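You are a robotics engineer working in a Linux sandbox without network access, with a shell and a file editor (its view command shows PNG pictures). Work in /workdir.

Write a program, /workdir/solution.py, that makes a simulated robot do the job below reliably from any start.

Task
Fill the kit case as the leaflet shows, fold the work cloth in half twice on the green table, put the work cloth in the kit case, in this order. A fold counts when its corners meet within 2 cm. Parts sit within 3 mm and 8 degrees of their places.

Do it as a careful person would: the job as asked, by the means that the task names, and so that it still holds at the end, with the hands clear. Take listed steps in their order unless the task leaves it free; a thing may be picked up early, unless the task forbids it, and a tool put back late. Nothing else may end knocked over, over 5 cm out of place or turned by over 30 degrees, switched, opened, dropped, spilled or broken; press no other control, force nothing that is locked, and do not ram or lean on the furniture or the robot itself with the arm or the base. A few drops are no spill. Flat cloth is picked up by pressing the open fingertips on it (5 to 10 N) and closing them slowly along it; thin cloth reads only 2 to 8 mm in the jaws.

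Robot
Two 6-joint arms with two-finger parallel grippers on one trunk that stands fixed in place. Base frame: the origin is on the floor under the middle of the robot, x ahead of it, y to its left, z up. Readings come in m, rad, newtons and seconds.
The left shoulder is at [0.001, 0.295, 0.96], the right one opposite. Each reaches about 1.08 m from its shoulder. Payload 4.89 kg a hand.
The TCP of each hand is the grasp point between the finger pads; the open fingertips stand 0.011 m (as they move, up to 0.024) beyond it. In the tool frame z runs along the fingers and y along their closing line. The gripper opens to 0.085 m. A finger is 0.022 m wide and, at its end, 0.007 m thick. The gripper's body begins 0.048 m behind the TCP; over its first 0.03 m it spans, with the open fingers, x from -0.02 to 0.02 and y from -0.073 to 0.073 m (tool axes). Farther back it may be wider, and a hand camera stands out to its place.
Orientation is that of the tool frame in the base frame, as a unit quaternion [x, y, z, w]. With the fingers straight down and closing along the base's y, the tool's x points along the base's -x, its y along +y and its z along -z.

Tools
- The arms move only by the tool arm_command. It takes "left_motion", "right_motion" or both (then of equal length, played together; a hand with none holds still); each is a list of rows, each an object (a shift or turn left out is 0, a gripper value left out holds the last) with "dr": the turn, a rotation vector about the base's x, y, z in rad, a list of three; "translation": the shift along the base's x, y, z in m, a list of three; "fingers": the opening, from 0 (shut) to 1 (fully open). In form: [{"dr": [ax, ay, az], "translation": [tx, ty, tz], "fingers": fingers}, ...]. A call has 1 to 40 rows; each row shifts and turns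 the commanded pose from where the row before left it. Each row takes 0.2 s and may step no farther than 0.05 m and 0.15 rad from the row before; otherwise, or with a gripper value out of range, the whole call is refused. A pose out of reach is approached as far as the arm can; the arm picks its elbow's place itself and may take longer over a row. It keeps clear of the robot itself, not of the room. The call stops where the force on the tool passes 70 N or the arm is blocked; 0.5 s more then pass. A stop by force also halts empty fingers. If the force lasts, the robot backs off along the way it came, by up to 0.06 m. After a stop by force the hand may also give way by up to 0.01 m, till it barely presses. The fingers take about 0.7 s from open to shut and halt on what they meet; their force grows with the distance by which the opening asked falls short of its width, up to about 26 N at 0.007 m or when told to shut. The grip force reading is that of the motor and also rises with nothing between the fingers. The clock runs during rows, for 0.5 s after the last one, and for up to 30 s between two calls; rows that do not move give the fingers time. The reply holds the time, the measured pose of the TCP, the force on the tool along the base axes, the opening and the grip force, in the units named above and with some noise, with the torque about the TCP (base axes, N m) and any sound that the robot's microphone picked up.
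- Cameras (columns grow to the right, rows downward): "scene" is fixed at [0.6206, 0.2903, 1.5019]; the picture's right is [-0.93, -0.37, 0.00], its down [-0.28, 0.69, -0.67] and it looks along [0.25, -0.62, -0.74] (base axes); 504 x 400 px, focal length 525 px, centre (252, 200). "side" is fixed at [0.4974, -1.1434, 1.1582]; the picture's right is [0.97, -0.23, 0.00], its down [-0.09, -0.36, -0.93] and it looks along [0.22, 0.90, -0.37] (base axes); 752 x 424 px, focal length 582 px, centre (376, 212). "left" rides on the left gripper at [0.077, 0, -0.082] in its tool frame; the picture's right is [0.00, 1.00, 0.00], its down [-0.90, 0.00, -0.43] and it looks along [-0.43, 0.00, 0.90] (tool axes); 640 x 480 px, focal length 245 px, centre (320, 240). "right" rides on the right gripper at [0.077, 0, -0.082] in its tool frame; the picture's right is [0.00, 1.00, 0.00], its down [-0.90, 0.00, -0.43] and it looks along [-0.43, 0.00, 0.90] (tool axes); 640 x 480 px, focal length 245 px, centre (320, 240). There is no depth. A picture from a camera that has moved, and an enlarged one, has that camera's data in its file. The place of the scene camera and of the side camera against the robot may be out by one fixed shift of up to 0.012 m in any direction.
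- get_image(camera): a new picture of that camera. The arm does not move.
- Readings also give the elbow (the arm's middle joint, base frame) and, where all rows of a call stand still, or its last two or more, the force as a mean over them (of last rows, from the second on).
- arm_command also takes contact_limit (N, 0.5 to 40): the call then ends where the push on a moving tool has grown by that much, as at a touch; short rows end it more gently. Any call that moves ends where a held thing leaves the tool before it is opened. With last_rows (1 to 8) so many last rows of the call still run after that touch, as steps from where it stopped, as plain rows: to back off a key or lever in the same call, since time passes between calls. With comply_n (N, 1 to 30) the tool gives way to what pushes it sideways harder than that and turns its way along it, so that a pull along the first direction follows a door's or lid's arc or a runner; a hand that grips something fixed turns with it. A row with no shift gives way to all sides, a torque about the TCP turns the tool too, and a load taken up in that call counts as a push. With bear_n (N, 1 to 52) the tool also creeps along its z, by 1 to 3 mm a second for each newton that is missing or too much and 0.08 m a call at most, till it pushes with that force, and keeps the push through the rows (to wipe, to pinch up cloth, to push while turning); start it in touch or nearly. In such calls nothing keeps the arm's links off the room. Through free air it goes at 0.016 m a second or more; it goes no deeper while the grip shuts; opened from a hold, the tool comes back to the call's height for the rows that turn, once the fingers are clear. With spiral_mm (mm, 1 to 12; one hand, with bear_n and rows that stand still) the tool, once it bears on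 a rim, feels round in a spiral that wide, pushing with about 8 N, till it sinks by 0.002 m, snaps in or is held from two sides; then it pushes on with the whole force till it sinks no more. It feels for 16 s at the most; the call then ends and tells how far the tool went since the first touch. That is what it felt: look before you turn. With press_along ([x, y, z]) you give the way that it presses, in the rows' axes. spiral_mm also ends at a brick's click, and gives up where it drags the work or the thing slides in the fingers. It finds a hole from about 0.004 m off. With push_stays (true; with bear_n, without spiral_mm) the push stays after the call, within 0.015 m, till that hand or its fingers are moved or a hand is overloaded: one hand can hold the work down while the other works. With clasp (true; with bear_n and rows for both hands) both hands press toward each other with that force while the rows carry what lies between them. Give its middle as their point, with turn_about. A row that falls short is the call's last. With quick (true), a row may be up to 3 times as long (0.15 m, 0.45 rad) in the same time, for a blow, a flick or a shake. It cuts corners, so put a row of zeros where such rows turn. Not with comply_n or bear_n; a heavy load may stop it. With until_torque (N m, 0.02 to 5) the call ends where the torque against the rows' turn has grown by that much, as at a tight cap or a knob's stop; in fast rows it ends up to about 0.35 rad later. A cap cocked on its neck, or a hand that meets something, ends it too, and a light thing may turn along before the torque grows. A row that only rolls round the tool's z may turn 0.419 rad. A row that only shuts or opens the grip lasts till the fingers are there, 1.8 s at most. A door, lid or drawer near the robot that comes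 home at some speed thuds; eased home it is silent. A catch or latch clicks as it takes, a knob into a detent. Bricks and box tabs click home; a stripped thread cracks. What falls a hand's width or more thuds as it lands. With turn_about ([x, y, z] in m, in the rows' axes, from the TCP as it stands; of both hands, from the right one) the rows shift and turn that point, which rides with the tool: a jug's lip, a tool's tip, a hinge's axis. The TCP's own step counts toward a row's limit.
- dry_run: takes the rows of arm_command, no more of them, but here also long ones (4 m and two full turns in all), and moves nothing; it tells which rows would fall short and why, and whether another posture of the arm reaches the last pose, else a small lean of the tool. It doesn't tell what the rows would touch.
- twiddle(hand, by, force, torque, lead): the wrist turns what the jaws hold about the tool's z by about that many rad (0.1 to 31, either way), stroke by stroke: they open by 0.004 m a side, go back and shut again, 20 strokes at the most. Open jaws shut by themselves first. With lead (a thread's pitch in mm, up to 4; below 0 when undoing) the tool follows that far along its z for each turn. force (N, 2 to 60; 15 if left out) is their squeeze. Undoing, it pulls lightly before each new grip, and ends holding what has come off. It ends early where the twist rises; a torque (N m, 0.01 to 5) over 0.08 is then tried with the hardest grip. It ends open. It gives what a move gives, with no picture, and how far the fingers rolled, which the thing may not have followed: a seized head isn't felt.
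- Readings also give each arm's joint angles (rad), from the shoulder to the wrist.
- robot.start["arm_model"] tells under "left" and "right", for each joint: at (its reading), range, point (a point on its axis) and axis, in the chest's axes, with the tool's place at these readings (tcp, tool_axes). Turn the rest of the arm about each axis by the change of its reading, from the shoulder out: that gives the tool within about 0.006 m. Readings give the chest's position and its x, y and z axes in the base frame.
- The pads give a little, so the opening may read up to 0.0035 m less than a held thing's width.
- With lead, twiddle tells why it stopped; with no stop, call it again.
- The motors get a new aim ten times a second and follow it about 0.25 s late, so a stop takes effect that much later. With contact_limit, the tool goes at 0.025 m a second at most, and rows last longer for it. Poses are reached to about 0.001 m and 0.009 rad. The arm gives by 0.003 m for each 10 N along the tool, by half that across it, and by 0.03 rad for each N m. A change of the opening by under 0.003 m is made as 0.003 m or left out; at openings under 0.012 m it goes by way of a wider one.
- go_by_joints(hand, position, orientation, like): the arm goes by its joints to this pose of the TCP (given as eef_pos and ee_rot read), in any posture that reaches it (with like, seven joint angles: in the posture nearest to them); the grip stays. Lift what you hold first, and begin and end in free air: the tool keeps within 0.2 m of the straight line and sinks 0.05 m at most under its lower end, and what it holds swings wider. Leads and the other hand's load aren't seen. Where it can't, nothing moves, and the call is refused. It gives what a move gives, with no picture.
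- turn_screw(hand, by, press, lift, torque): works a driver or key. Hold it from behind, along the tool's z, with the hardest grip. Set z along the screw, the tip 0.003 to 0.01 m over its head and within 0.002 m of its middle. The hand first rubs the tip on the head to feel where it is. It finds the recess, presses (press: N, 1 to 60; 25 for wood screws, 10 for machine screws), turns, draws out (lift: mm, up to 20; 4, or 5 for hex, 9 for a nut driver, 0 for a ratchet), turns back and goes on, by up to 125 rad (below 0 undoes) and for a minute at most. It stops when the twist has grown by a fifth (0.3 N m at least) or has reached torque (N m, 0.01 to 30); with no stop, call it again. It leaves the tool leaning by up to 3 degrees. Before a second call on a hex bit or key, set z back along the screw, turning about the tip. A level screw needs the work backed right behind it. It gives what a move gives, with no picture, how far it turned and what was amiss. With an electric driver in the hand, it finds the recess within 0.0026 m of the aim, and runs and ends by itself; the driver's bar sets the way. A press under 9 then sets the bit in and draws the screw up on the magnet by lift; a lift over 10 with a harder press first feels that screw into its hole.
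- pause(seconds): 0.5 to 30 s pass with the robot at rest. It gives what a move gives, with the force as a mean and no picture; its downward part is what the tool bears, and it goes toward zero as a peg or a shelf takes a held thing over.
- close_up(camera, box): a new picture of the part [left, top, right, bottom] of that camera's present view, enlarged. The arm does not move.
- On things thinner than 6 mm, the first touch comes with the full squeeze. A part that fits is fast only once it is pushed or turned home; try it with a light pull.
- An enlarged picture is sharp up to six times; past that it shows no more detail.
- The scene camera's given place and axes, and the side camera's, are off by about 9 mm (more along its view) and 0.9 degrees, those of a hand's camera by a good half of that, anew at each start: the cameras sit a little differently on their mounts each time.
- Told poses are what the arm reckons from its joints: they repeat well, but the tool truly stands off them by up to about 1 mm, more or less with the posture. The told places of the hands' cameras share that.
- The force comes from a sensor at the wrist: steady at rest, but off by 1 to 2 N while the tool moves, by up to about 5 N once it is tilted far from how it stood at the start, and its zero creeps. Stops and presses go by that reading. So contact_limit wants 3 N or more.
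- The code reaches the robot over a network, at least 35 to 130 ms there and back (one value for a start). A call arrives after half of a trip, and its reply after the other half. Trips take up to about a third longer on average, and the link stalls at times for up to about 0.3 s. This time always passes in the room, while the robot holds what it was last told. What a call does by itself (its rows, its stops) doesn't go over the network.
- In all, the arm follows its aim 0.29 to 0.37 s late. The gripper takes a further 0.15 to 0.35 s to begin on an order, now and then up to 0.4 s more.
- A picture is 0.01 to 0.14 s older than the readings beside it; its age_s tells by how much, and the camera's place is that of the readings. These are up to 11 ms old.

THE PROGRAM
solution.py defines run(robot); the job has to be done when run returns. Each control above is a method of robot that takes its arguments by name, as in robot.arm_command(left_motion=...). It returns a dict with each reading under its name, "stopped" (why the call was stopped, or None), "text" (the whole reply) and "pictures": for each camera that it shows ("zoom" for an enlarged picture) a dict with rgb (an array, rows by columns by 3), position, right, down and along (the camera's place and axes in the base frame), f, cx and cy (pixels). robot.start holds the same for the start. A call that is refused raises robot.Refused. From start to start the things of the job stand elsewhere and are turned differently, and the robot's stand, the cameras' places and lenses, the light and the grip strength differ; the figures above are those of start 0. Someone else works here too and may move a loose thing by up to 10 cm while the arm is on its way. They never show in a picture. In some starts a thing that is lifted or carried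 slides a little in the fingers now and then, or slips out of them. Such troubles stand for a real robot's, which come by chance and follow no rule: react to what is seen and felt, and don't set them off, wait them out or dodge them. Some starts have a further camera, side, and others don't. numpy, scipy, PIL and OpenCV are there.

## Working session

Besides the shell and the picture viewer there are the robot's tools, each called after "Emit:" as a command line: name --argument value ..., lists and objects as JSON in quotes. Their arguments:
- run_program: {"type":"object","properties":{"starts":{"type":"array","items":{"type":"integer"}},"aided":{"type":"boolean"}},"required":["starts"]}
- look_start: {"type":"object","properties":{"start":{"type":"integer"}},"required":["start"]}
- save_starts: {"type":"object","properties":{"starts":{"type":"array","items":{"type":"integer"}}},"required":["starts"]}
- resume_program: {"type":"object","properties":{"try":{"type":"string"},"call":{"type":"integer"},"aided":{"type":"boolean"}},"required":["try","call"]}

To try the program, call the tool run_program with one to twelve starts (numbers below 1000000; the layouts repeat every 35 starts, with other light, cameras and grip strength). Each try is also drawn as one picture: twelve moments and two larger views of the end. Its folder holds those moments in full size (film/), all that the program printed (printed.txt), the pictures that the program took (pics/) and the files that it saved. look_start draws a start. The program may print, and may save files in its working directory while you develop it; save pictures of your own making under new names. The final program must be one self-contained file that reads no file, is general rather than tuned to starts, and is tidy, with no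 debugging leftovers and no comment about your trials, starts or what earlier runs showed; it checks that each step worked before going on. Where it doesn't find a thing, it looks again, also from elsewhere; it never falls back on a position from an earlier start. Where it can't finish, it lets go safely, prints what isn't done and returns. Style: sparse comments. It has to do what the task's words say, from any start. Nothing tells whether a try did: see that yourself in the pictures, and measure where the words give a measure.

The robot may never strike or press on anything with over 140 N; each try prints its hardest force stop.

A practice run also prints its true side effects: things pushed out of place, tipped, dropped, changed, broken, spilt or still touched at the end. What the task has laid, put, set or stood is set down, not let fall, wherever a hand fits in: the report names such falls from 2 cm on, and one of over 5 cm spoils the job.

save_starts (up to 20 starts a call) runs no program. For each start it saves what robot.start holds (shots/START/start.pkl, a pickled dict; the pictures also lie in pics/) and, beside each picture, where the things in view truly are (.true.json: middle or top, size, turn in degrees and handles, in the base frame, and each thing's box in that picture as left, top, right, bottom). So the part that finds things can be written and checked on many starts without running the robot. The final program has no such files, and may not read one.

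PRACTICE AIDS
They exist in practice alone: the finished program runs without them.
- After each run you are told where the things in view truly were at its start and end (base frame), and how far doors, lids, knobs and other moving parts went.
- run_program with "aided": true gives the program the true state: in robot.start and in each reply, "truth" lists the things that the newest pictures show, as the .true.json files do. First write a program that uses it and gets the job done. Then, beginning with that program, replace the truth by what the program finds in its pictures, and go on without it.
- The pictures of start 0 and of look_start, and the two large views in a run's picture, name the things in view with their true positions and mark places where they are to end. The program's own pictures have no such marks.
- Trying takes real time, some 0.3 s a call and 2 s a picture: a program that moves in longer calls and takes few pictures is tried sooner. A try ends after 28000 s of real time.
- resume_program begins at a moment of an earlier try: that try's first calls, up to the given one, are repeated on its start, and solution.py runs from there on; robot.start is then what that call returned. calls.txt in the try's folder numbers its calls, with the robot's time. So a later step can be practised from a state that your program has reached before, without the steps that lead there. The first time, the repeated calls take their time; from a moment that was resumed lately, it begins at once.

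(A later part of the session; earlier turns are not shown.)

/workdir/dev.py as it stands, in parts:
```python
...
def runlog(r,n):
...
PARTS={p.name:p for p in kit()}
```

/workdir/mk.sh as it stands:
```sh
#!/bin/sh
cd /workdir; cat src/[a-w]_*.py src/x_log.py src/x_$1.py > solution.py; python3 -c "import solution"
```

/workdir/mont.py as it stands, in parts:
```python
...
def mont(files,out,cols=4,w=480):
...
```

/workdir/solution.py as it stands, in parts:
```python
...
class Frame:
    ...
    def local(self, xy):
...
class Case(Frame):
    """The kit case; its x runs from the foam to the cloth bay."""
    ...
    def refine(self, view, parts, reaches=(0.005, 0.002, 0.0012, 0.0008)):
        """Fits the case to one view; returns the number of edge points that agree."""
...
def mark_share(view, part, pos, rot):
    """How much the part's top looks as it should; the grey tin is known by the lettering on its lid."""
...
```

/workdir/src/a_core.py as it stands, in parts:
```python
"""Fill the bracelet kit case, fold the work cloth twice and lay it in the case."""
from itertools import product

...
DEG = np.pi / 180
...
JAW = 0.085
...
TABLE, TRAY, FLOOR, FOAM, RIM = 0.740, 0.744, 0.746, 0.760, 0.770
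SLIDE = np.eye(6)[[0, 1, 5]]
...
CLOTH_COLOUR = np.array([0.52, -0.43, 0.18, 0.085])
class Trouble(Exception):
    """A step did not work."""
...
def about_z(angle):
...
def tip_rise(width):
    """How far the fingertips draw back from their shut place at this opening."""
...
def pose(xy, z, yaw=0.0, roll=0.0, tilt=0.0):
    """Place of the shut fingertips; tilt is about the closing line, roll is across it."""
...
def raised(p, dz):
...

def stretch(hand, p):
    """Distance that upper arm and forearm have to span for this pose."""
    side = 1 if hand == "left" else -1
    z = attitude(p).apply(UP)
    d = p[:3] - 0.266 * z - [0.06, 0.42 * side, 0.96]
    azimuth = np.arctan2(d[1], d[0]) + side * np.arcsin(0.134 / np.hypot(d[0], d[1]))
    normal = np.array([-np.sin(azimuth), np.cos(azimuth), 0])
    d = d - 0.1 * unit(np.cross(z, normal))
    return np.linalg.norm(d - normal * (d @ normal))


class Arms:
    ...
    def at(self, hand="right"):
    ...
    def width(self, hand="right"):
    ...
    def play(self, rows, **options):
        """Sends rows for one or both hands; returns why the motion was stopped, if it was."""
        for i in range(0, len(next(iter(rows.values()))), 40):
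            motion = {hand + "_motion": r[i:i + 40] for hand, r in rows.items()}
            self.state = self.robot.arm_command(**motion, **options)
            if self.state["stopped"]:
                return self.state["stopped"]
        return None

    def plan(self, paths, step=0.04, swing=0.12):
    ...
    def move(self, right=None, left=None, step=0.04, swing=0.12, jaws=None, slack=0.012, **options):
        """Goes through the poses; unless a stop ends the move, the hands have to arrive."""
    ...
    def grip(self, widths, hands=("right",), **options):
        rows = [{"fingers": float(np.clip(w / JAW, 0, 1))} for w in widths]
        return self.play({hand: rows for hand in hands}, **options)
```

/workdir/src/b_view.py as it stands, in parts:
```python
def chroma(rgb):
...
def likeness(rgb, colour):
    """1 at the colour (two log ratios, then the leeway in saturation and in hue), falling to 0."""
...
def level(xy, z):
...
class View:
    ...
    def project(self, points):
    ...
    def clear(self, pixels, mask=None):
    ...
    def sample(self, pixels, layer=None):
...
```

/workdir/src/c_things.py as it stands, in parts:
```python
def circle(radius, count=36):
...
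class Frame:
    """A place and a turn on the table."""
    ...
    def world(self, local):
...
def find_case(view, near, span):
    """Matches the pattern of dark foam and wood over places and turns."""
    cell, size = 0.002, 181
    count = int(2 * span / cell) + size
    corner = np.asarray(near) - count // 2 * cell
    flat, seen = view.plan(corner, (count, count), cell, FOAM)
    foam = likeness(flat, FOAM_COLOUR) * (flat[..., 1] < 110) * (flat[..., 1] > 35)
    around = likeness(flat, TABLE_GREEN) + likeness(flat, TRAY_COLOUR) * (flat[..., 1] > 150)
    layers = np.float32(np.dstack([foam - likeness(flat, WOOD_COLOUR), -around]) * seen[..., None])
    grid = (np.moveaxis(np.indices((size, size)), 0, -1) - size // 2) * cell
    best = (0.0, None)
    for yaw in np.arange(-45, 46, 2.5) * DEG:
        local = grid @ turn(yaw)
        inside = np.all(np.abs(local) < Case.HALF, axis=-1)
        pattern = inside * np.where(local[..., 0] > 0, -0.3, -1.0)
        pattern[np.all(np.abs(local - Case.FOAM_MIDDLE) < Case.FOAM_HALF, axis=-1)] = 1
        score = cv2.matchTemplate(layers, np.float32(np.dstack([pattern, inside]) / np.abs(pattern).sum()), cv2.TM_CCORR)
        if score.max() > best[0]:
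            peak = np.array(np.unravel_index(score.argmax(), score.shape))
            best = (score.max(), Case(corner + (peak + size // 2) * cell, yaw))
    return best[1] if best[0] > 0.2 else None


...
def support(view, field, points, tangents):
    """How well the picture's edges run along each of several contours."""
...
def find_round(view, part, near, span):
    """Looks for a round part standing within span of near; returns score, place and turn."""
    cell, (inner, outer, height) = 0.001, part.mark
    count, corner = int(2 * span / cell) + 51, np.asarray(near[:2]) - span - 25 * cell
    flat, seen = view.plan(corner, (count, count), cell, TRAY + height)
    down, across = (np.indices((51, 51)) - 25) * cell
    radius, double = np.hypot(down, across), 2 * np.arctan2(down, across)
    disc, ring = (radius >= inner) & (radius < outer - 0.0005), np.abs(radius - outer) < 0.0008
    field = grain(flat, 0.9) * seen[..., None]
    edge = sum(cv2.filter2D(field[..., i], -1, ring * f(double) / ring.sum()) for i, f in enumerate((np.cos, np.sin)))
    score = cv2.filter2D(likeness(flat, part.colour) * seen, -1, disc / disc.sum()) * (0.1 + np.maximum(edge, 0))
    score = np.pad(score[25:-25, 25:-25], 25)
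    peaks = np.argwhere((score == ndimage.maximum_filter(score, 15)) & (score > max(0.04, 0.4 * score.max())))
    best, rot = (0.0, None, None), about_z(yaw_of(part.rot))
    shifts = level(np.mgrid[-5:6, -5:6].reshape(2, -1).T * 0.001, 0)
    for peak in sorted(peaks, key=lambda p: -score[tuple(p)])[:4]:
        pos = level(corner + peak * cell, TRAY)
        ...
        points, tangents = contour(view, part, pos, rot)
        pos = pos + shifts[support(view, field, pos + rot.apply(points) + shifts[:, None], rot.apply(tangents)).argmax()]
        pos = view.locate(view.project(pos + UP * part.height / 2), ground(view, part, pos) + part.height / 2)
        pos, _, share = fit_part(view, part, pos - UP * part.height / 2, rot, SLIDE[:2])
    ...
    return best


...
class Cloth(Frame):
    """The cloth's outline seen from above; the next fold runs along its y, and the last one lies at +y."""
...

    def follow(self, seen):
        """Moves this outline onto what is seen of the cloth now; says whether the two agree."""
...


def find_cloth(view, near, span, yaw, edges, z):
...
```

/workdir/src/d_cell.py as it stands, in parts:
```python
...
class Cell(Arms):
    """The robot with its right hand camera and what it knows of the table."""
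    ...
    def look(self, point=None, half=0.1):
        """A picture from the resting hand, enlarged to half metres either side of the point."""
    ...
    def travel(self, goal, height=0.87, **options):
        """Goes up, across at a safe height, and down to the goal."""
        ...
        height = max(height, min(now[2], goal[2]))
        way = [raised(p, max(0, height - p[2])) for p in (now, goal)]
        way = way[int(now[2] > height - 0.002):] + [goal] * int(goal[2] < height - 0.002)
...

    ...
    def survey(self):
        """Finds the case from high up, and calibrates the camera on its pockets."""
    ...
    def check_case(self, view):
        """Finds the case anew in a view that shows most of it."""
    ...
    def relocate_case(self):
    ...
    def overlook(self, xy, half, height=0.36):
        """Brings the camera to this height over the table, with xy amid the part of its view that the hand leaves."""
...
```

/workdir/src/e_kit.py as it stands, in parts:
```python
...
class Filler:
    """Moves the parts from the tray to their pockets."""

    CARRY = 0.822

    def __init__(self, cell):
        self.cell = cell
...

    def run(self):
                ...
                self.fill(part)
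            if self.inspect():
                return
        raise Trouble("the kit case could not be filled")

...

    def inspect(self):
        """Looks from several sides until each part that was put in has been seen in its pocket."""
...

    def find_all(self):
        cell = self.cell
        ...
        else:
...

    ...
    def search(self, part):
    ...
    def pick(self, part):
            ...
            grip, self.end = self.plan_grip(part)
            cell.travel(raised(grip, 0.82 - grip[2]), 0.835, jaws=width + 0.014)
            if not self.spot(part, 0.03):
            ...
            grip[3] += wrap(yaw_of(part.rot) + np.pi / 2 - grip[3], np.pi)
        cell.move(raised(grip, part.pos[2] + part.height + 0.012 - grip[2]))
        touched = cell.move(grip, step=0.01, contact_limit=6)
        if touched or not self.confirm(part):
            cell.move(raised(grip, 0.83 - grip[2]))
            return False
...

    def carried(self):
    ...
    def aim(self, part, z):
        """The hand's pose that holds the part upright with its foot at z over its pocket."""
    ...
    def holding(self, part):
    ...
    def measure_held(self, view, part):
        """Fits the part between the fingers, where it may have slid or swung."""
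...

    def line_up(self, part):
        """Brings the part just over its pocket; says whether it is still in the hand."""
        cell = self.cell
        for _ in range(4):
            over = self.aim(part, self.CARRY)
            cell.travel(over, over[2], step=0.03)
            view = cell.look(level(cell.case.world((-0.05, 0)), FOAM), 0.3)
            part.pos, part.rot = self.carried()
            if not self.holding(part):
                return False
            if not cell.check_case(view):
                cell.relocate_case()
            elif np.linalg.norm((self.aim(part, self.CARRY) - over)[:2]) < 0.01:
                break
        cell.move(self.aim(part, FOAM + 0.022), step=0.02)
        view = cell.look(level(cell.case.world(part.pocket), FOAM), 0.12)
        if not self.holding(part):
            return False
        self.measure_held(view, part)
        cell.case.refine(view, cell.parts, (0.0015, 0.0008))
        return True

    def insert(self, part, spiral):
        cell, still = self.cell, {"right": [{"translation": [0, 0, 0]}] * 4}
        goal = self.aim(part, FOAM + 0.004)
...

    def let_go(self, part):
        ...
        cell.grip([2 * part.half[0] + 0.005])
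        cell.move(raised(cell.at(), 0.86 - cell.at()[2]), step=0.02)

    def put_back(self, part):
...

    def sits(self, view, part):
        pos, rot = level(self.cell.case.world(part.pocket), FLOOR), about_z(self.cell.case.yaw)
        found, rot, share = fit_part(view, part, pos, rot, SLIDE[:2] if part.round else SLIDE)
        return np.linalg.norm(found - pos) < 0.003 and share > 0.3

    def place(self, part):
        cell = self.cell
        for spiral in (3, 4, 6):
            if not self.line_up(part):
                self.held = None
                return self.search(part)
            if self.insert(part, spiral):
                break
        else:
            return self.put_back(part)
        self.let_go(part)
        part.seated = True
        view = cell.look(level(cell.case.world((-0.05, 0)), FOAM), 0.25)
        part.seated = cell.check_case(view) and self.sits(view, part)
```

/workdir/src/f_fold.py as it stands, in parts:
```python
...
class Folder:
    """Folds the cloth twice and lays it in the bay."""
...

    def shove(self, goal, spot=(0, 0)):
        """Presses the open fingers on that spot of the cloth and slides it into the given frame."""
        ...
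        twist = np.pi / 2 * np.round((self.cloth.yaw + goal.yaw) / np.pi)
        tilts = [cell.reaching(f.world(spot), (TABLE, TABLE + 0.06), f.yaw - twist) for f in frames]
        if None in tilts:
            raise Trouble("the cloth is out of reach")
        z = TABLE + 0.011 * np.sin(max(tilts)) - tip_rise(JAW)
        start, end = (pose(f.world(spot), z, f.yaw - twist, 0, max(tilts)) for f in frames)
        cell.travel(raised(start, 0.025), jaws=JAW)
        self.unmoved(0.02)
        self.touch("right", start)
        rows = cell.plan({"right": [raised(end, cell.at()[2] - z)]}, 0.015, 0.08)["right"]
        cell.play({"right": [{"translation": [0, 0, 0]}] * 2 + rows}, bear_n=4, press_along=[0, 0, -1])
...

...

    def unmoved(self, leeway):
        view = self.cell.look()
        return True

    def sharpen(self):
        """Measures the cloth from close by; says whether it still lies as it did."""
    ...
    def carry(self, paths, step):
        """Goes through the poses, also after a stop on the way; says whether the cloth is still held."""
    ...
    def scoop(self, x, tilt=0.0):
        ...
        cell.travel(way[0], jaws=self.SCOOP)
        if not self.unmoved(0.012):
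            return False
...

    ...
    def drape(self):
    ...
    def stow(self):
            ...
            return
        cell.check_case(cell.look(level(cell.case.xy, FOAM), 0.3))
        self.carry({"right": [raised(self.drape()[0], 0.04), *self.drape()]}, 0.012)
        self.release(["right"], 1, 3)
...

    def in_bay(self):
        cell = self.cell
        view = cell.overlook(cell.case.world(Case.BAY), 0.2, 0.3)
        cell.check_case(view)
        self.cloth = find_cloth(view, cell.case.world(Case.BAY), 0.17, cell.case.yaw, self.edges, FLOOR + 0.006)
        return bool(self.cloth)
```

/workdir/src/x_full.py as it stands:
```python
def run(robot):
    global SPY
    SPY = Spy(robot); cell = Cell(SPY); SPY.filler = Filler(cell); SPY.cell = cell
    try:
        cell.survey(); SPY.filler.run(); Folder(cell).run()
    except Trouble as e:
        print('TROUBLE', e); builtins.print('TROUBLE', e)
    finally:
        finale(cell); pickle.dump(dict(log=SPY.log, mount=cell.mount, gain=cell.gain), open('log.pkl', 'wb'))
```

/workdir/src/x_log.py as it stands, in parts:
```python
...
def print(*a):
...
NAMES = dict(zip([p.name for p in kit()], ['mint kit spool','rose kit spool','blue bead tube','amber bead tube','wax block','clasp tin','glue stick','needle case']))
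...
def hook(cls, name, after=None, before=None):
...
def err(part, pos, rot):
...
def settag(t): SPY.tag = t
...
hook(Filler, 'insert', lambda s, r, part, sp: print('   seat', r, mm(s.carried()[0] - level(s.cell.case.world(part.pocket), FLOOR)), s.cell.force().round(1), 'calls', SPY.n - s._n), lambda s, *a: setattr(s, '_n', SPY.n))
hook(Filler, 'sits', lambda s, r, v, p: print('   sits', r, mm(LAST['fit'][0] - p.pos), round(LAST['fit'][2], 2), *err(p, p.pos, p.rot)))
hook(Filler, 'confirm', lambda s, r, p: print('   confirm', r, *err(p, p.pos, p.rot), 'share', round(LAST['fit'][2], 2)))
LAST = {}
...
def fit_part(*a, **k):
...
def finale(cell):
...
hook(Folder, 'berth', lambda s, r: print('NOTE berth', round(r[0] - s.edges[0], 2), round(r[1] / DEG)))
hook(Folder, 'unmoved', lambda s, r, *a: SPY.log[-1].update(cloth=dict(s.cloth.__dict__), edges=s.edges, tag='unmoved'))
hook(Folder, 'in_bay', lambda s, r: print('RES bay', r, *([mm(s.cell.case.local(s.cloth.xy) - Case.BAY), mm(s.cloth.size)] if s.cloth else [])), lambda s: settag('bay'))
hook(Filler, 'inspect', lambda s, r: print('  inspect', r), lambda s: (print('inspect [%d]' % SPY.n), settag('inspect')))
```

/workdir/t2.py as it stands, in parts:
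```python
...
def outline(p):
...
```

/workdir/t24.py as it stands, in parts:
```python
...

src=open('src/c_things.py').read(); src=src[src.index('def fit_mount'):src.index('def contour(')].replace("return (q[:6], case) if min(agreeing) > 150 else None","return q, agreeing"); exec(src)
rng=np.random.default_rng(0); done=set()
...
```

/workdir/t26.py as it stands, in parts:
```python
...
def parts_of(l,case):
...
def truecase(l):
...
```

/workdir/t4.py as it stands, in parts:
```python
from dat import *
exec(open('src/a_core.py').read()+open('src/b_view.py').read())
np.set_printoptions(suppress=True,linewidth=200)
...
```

```bash
cd /workdir; cat > t29.py <<'E'
from dev import *
from mont import mont
from PIL import Image
fs=[]
for n in (48,51):
  L=runlog('054',n)
  for l in L:
    if 'cloth' in l:
        c=l['cloth']; F=Frame(c['xy'],c['yaw']); im=l['pic']['rgb'].copy()
        for p in l['v'].project(level(F.world(c['outline'][::6]),TABLE+0.002)): cv2.circle(im,tuple(np.round(p).astype(int).tolist()),1,(0,0,255),-1)
        f=f"v/p{n}_{l['n']}.png"; Image.fromarray(im).save(f); fs.append(f)
mont(fs[:12],'v/m.png',4,400)
E
python3 t29.py
```

```text
(no output)
```

View /workdir/v/m.png

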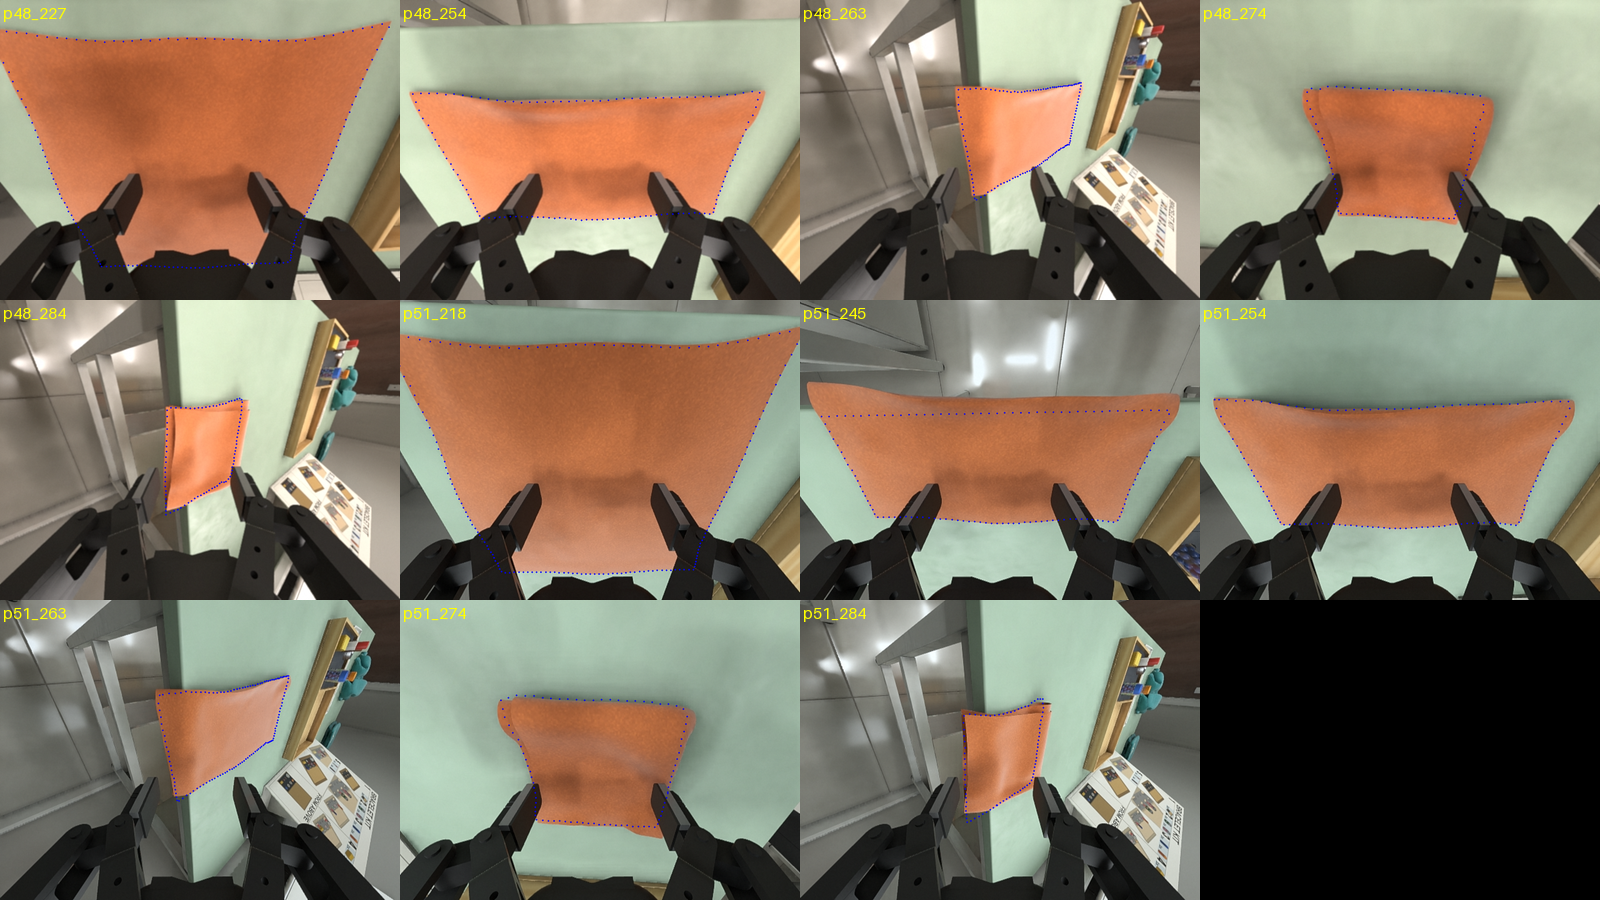

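```bash
cd /workdir; cat > t30.py <<'E'
from dev import *
for n in (48,50,51,52,54,56,57,58,59,60,61,62):
  L=runlog('054',n); out=[]
  for l in L:
    if 'cloth' in l:
        c=l['cloth']; F=Frame(c['xy'],c['yaw'])
        seen=find_cloth(l['v'],F.xy,0.25,F.yaw,l['edges'],TABLE+0.004)
        pts=seen.world(seen.outline[seen.sure]); T=cKDTree(F.world(c['outline']))
        g=[np.percentile(T.query(pts+d)[0],80)*1e3 for d in ((0,0),(0.02,0),(-0.02,0),(0,0.02),(0,-0.02))]
        out.append((round(g[0]),round(min(g[1:]))))
  print(n,out)
E
python3 t30.py
```

```text
48 [(3, 20), (4, 17), (34, 32), (3, 18), (10, 10)]Traceback (most recent call last):
  File "/workdir/t30.py", line 8, in <module>
    pts=seen.world(seen.outline[seen.sure]); T=cKDTree(F.world(c['outline']))
        ^^^^^^^^^^
AttributeError: 'NoneType' object has no attribute 'world'
```

```bash
cd /workdir; python3 - <<'E'
p='src/c_things.py'; s=open(p).read()
def rep(a,b):
    global s
    assert s.count(a)==1,a
    s=s.replace(a,b)
rep('''    def follow(self, seen):''','''    def agreement(self, view, edges):
        """The share of the outline on the table that has cloth just within it and none just outside."""
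        rings = self.world([self.outline[self.sure] * (1 + margin / self.size) for margin in (-0.024, 0.024)])
        pixels = view.project(level(rings, TABLE + 0.004))
        within, outside = view.sample(pixels)
        agreeing = (chroma(within)[:, 0] > 0.1) & (likeness(outside, CLOTH_COLOUR) < 0.5)
        shown = np.all(view.clear(pixels) & np.all(rings > edges, axis=-1), axis=0)
        return np.sum(agreeing & shown) / max(shown.sum(), 1)

    def follow(self, seen):''')
open(p,'w').write(s)
E
cat > t30.py <<'E'
from dev import *
for n in (48,50,51,52,54,56,57,58,59,60,61,62):
  L=runlog('054',n); out=[]
  for l in L:
    if 'cloth' in l:
        c=Cloth.__new__(Cloth); c.__dict__.update(l['cloth']); xy=c.xy.copy(); g=[]
        for d in ((0,0),(0.02,0),(-0.02,0),(0,0.02),(0,-0.02)):
            c.xy=xy+d; g.append(c.agreement(l['v'],l['edges']))
        out.append((round(g[0]*100),round(max(g[1:])*100)))
  print(n,out)
E
python3 t30.py
```

```text
48 [(100, 100), (100, 63), (100, 100), (100, 60), (89, 99)]
50 [(100, 100), (100, 68), (100, 100), (100, 56), (90, 98)]
51 [(100, 100), (100, 63), (100, 70), (100, 100), (97, 62), (82, 99)]
52 [(100, 100), (100, 74), (100, 100), (92, 76), (59, 89)]
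54 [(100, 100), (100, 100), (100, 100), (100, 100)]
56 [(100, 100), (100, 73), (100, 100), (98, 60), (71, 91)]
57 [(100, 100), (100, 75), (100, 100), (97, 77), (86, 60), (85, 92)]
58 [(100, 100), (100, 73), (100, 100), (98, 61), (100, 71), (97, 100)]
59 [(100, 100), (100, 100), (100, 70), (100, 100), (100, 76), (75, 99)]
60 [(100, 100), (100, 68), (100, 100), (100, 73), (100, 59), (85, 94)]
61 [(100, 100), (100, 77), (100, 98), (98, 60), (90, 99)]
62 [(100, 100), (100, 71), (100, 100), (100, 62), (80, 99)]
```

```bash
cd /workdir; python3 - <<'E'
p='src/c_things.py'; s=open(p).read()
def rep(a,b):
    global s
    assert s.count(a)==1,a
    s=s.replace(a,b)
rep('''for margin in (-0.024, 0.024)])
        pixels = view.project(level(rings, TABLE + 0.004))
        within, outside = view.sample(pixels)
        agreeing = (chroma(within)[:, 0] > 0.1) & (likeness(outside, CLOTH_COLOUR) < 0.5)
''','''for margin in (-0.024, 0.024, 0.024)])
        pixels = view.project(level(rings, TABLE + np.array([[0.004], [0.002], [0.018]])))
        rgb = view.sample(pixels)
        agreeing = (chroma(rgb[0])[:, 0] > 0.1) & (likeness(rgb[1:], CLOTH_COLOUR).min(axis=0) < 0.5)
''')
open(p,'w').write(s)
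E
python3 t30.py
```

```text
48 [(100, 100), (100, 90), (100, 100), (100, 69), (100, 100)]
50 [(100, 100), (100, 89), (100, 100), (100, 68), (100, 100)]
51 [(100, 100), (100, 100), (100, 89), (100, 100), (100, 72), (100, 100)]
52 [(100, 100), (100, 91), (100, 100), (100, 91), (100, 100)]
54 [(100, 100), (100, 100), (100, 100), (100, 100)]
56 [(100, 100), (100, 93), (100, 100), (100, 73), (100, 100)]
57 [(100, 100), (100, 91), (100, 100), (100, 89), (100, 72), (100, 100)]
58 [(100, 100), (100, 87), (100, 100), (100, 63), (100, 68), (100, 100)]
59 [(100, 100), (100, 100), (100, 86), (100, 100), (100, 80), (100, 100)]
60 [(100, 100), (100, 92), (100, 100), (100, 73), (100, 63), (100, 100)]
61 [(100, 100), (100, 92), (100, 98), (100, 76), (100, 100)]
62 [(100, 100), (100, 89), (100, 100), (100, 79), (100, 100)]
```

```bash
cd /workdir; python3 - <<'E'
def rep(a,b):
    global s
    assert s.count(a)==1,a
    s=s.replace(a,b)
p='src/a_core.py'; s=open(p).read()
rep('''            self.state = self.robot.arm_command(**motion, **options)
''','''            try:
                self.state = self.robot.arm_command(**motion, **options)
            except self.robot.Refused as refusal:
                raise Trouble(f"a move was refused ({refusal})") from refusal
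''')
rep('''        return self.play({hand: rows for hand in hands}, **options)
''','''        return self.play({hand: rows for hand in hands}, **options)

    def give_up(self):
        """Sets down whatever the hands hold and lifts them clear."""
        for hand in ("right", "left"):
            if self.state[hand + "_finger_force"] > 5:
                self.play(self.plan({hand: [at_height(self.at(hand), TABLE)]}, 0.01), contact_limit=4)
            self.grip([self.width(hand) + 0.015], [hand])
            self.play(self.plan({hand: [at_height(self.at(hand), max(0.95, self.at(hand)[2]))]}))
''')
rep('''def stretch(hand, p):''','''def at_height(p, z):
    return raised(p, z - p[2])


def stretch(hand, p):''')
open(p,'w').write(s)

p='src/d_cell.py'; s=open(p).read()
rep("way = [raised(p, max(0, height - p[2])) for p in (now, goal)]","way = [at_height(p, max(height, p[2])) for p in (now, goal)]")
open(p,'w').write(s)

p='src/e_kit.py'; s=open(p).read()
rep("raised(grip, 0.82 - grip[2])","at_height(grip, 0.82)")
rep("raised(grip, part.pos[2] + part.height + 0.012 - grip[2])","at_height(grip, part.pos[2] + part.height + 0.012)")
s=s.replace("raised(grip, 0.83 - grip[2])","at_height(grip, 0.83)")
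rep("raised(cell.at(), 0.86 - cell.at()[2])","at_height(cell.at(), 0.86)")
rep('''            if self.inspect():
                return
''','''            self.inspect([part for part in self.cell.parts if part.seated], self.SIDES)
            if all(part.seated for part in self.cell.parts):
                return
''')
rep('''    CARRY = 0.822
''','''    CARRY = 0.822
    SIDES = (0, 80, -60)
''')
i=s.index('    def inspect(self):'); j=s.index('    def find_all')
s=s[:i]+s[j:]
i=s.index('    def sits(self, view, part):')
s=s[:i]+'''    def sits(self, view, part):
        pos, rot = level(self.cell.case.world(part.pocket), FLOOR), about_z(self.cell.case.yaw)
        found, rot, share = fit_part(view, part, pos, rot, SLIDE[:2] if part.round else SLIDE)
        return np.linalg.norm(found - pos) < 0.003 and share > 0.3 and mark_share(view, part, found, rot) > 0.2

    def inspect(self, parts, sides):
        """Looks from these sides (None: from where the hand is) until each part has been seen in its pocket."""
        cell = self.cell
        for side in sides:
            if not parts:
                break
            if side is not None:
                cell.travel(pose(cell.case.world(Case.FOAM_MIDDLE), 0.87, cell.case.yaw + side * DEG), jaws=JAW)
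            if cell.check_case(cell.look(level(cell.case.world((-0.05, 0)), FOAM), 0.25)):
                parts = [part for part in parts if not self.sits(cell.view, part)]
            elif side is not None:
                cell.relocate_case()
        for part in parts:
            part.seated = False

    def place(self, part):
        for spiral in (3, 4, 6):
            lined_up = self.line_up(part)
            if not self.holding(part):
                self.held = None
                return self.search(part)
            if lined_up and self.insert(part, spiral):
                self.let_go(part)
                part.seated = True
                return self.inspect([part], (None, *self.SIDES))
        return self.put_back(part)
'''
rep('''            if cell.check_case(cell.look(level(cell.case.world((-0.05, 0)), FOAM), 0.25)):
                parts = [part for part in parts if not self.sits(cell.view, part)]
''','''            view = cell.look(level(cell.case.world((-0.05, 0)), FOAM), 0.25)
            if cell.check_case(view):
                parts = [part for part in parts if not self.sits(view, part)]
''')
i=s.index('    def line_up(self, part):'); j=s.index('    def insert')
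s=s[:i]+'''    def line_up(self, part):
        """Brings the part just over its pocket; says whether both are seen to be there."""
        cell = self.cell
        for _ in range(4):
            over = self.aim(part, self.CARRY)
            cell.travel(over, over[2], step=0.03)
            if not self.holding(part):
                return False
            view = cell.look(level(cell.case.world((-0.05, 0)), FOAM), 0.3)
            part.pos, part.rot = self.carried()
            if not cell.check_case(view):
                cell.relocate_case()
                over = self.aim(part, self.CARRY)
                cell.travel(over, over[2], step=0.03)
            if np.linalg.norm((self.aim(part, self.CARRY) - over)[:2]) < 0.01:
                break
        cell.move(self.aim(part, FOAM + 0.022), step=0.02)
        view = cell.look(level(cell.case.world(part.pocket), FOAM), 0.12)
        if not self.holding(part):
            return False
        self.measure_held(view, part)
        return cell.case.refine(view, cell.parts, (0.003, 0.0015, 0.0008)) > 0.6

'''+s[j:]
open(p,'w').write(s)

p='src/f_fold.py'; s=open(p).read()
rep('''    def unmoved(self, leeway):
        view = self.cell.look()
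        return True

''','')
rep('''    def shove(self, goal, spot=(0, 0)):''','''    def unmoved(self):
        return self.cloth.agreement(self.cell.look(), self.edges) > 0.9

    def shove(self, goal, spot=(0, 0), top=TABLE):''')
rep("(TABLE, TABLE + 0.06), f.yaw","(top, top + 0.06), f.yaw")
rep("z = TABLE + 0.011 * np.sin(max(tilts)) - tip_rise(JAW)","z = top + 0.011 * np.sin(max(tilts)) - tip_rise(JAW)")
rep('''        self.unmoved(0.02)
''','''        if not self.unmoved():
            return
''')
rep("self.unmoved(0.012)","self.unmoved()")
rep("[raised(end, cell.at()[2] - z)]","[at_height(end, cell.at()[2])]")
rep('''        for _ in range(4):
            if np.abs(goal.local(self.cloth.xy)).max() < 0.005 and abs(self.cloth.yaw - goal.yaw) < 2.5 * DEG:
                return
''','''        for leeway in (0.005, 0.007, 0.009, 0.012, 0.015):
            if max(*np.abs(goal.local(self.cloth.xy)), 0.115 * abs(self.cloth.yaw - goal.yaw)) < leeway:
                return
''')
i=s.index('    def in_bay(self):')
s=s[:i]+'''    def in_bay(self):
        """Looks at the packet in the bay, and slides it off a wall that it rests on."""
        cell = self.cell
        for _ in range(3):
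            view = cell.overlook(cell.case.world(Case.BAY), 0.2, 0.3)
            cell.check_case(view)
            bay = Frame(cell.case.world(Case.BAY), cell.case.yaw)
            seen = find_cloth(view, bay.xy, 0.17, bay.yaw, self.edges, FLOOR + 0.006)
            if not seen or np.any(np.abs(bay.local(seen.xy)) > Case.BAY_HALF):
                return False
            self.cloth = seen
            if seen.size.max() > 0.155:
                raise Trouble("the cloth came open in the case")
            if np.all(np.abs(bay.local(seen.world(seen.outline))) < Case.BAY_HALF + 0.003):
                return True
            self.shove(bay, seen.local(bay.xy) / 2, FLOOR)
        raise Trouble("the cloth rests on the wall of its bay")
'''
rep('''        cell.check_case(cell.look(level(cell.case.xy, FOAM), 0.3))
''','''        if not cell.check_case(cell.look(level(cell.case.xy, FOAM), 0.3)):
            self.carry({"right": [raised(self.drape()[0], 0.12)]}, 0.02)
            cell.check_case(cell.look(level(cell.case.xy, FOAM), 0.4))
''')
open(p,'w').write(s)

open('src/y_run.py','w').write('''

def run(robot):
    cell = Cell(robot)
    folder = Folder(cell)
    try:
        cell.survey()
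        Filler(cell).run()
        folder.run()
        print("The kit case is filled, and the folded cloth lies in it.")
    except Exception as trouble:
        undone = [f"seat the {part.name}" for part in cell.parts if not part.seated]
        undone += ["fold the cloth", "fold it again"][folder.folds:] + ["lay the cloth in the case"]
        print(f"Stopped: {trouble}. Not done: {', '.join(undone)}.")
        with suppress(Trouble):
            cell.give_up()
''')
p='src/a_core.py'; s=open(p).read()
rep("from itertools import product","from contextlib import suppress\nfrom itertools import product")
open(p,'w').write(s)
p='src/x_log.py'; s=open(p).read()
rep("hook(Filler, 'inspect', lambda s, r: print('  inspect', r), lambda s: (print('inspect [%d]' % SPY.n), settag('inspect')))",
"hook(Filler, 'inspect', None, lambda s, parts, sides: sides[0] is not None and (print('inspect [%d]' % SPY.n), settag('inspect')))\nhook(Filler, 'line_up', lambda s, r, p: r or print('   line_up False'))")
rep("lambda s, r, *a: SPY.log[-1].update(","lambda s, r, *a: (r or print('NOTE unmoved False')) and SPY.log[-1].update(")
rep("round(LAST['fit'][2], 2), *err(p, p.pos, p.rot)))\nhook(Filler, 'confirm'","round(LAST['fit'][2], 2), *err(p, p.pos, p.rot)))\nhook(Filler, 'confirm'")
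s+='''def score(cell):
    T = SPY.T
    if 'kit case' not in T: return
    t = T['kit case']; F = Case(t['centre'][:2], (t['yaw'] + 90) * DEG)
    print('RES parts', [(int(np.linalg.norm(F.local(T[NAMES[p.name]]['centre']) - p.pocket) * 1e3), int(round((T[NAMES[p.name]]['centre'][2] - p.height / 2 - FLOOR) * 1e3))) for p in cell.parts])
'''
open(p,'w').write(s)
p='src/x_full.py'; s=open(p).read()
rep("finale(cell);","finale(cell); score(cell);")
open(p,'w').write(s)
E
cat > final.sh <<'E'
#!/bin/sh
cd /workdir; cat src/[a-w]_*.py src/y_run.py > solution.py; python3 -c "import solution"; awk 'length>120{print FILENAME": "FNR}' solution.py; wc -l solution.py
E
chmod +x final.sh
cat > t31.py <<'E'
from t26 import *
res={}
for r,n in [('054',k) for k in (48,50,51,52,54,56,57,58,59,60,61,62)]:
    for l in runlog(r,n):
        if l['tag'].startswith('place') and l['pic']['f']>400 and l['state']['right_eef_pos'][2]<0.86:
            tc=truecase(l); P=parts_of(l,tc); v=l['v']
            a=Case(*l['case']); ka=a.refine(v,P,(0.0015,0.0008)); b=Case(*l['case']); kb=b.refine(v,P,(0.003,0.0015,0.0008))
            p=PARTS[l['tag'][6:]].pocket
            res.setdefault(l['tag'],[]).append((ka,kb,np.linalg.norm(a.world(p)-b.world(p))*1e3))
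for k in res: a=np.array(res[k]); print(k,np.sort(a[:,0])[:3].round(2),np.sort(a[:,1])[:3].round(2),np.sort(a[:,2])[-3:].round(2))
E
python3 t31.py; ./final.sh
```

```text
place mint spool [0.84 0.85 0.85] [0.84 0.85 0.85] [0.   0.01 0.01]
place rose spool [0.85 0.85 0.86] [0.85 0.85 0.86] [0. 0. 0.]
place blue bead tube [0.76 0.77 0.78] [0.76 0.77 0.78] [0.01 0.01 0.02]
place amber bead tube [0.87 0.87 0.87] [0.86 0.87 0.87] [0.01 0.01 0.02]
place wax block [0.82 0.82 0.84] [0.82 0.82 0.83] [0.03 0.04 0.28]
place clasp tin [0.35 0.8  0.84] [0.4  0.81 0.82] [0.03 0.08 2.96]
place glue stick [0.77 0.77 0.81] [0.76 0.78 0.81] [0.03 0.03 0.04]
place needle case [0.77 0.81 0.82] [0.77 0.82 0.83] [0.01 0.03 0.03]
solution.py: 435
solution.py: 575
1399 solution.py
```

```bash
cd /workdir; sed -n '435p;575p' solution.py; python3 - <<'E'
def rep(a,b):
    global s
    assert s.count(a)==1,a
    s=s.replace(a,b)
p='src/c_things.py'; s=open(p).read()
rep("""cv2.matchTemplate(layers, np.float32(np.dstack([pattern, inside]) / np.abs(pattern).sum()), cv2.TM_CCORR)""",
"""cv2.matchTemplate(layers, np.float32(np.dstack([pattern, inside])), cv2.TM_CCORR) / abs(pattern).sum()""")
rep("""        pos = pos + shifts[support(view, field, pos + rot.apply(points) + shifts[:, None], rot.apply(tangents)).argmax()]
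""","""        pos += shifts[support(view, field, pos + rot.apply(points) + shifts[:, None], rot.apply(tangents)).argmax()]
""")
open(p,'w').write(s)
E
./final.sh; ./mk.sh full
```

```text
        score = cv2.matchTemplate(layers, np.float32(np.dstack([pattern, inside]) / np.abs(pattern).sum()), cv2.TM_CCORR)
        pos = pos + shifts[support(view, field, pos + rot.apply(points) + shifts[:, None], rot.apply(tangents)).argmax()]
1399 solution.py
```

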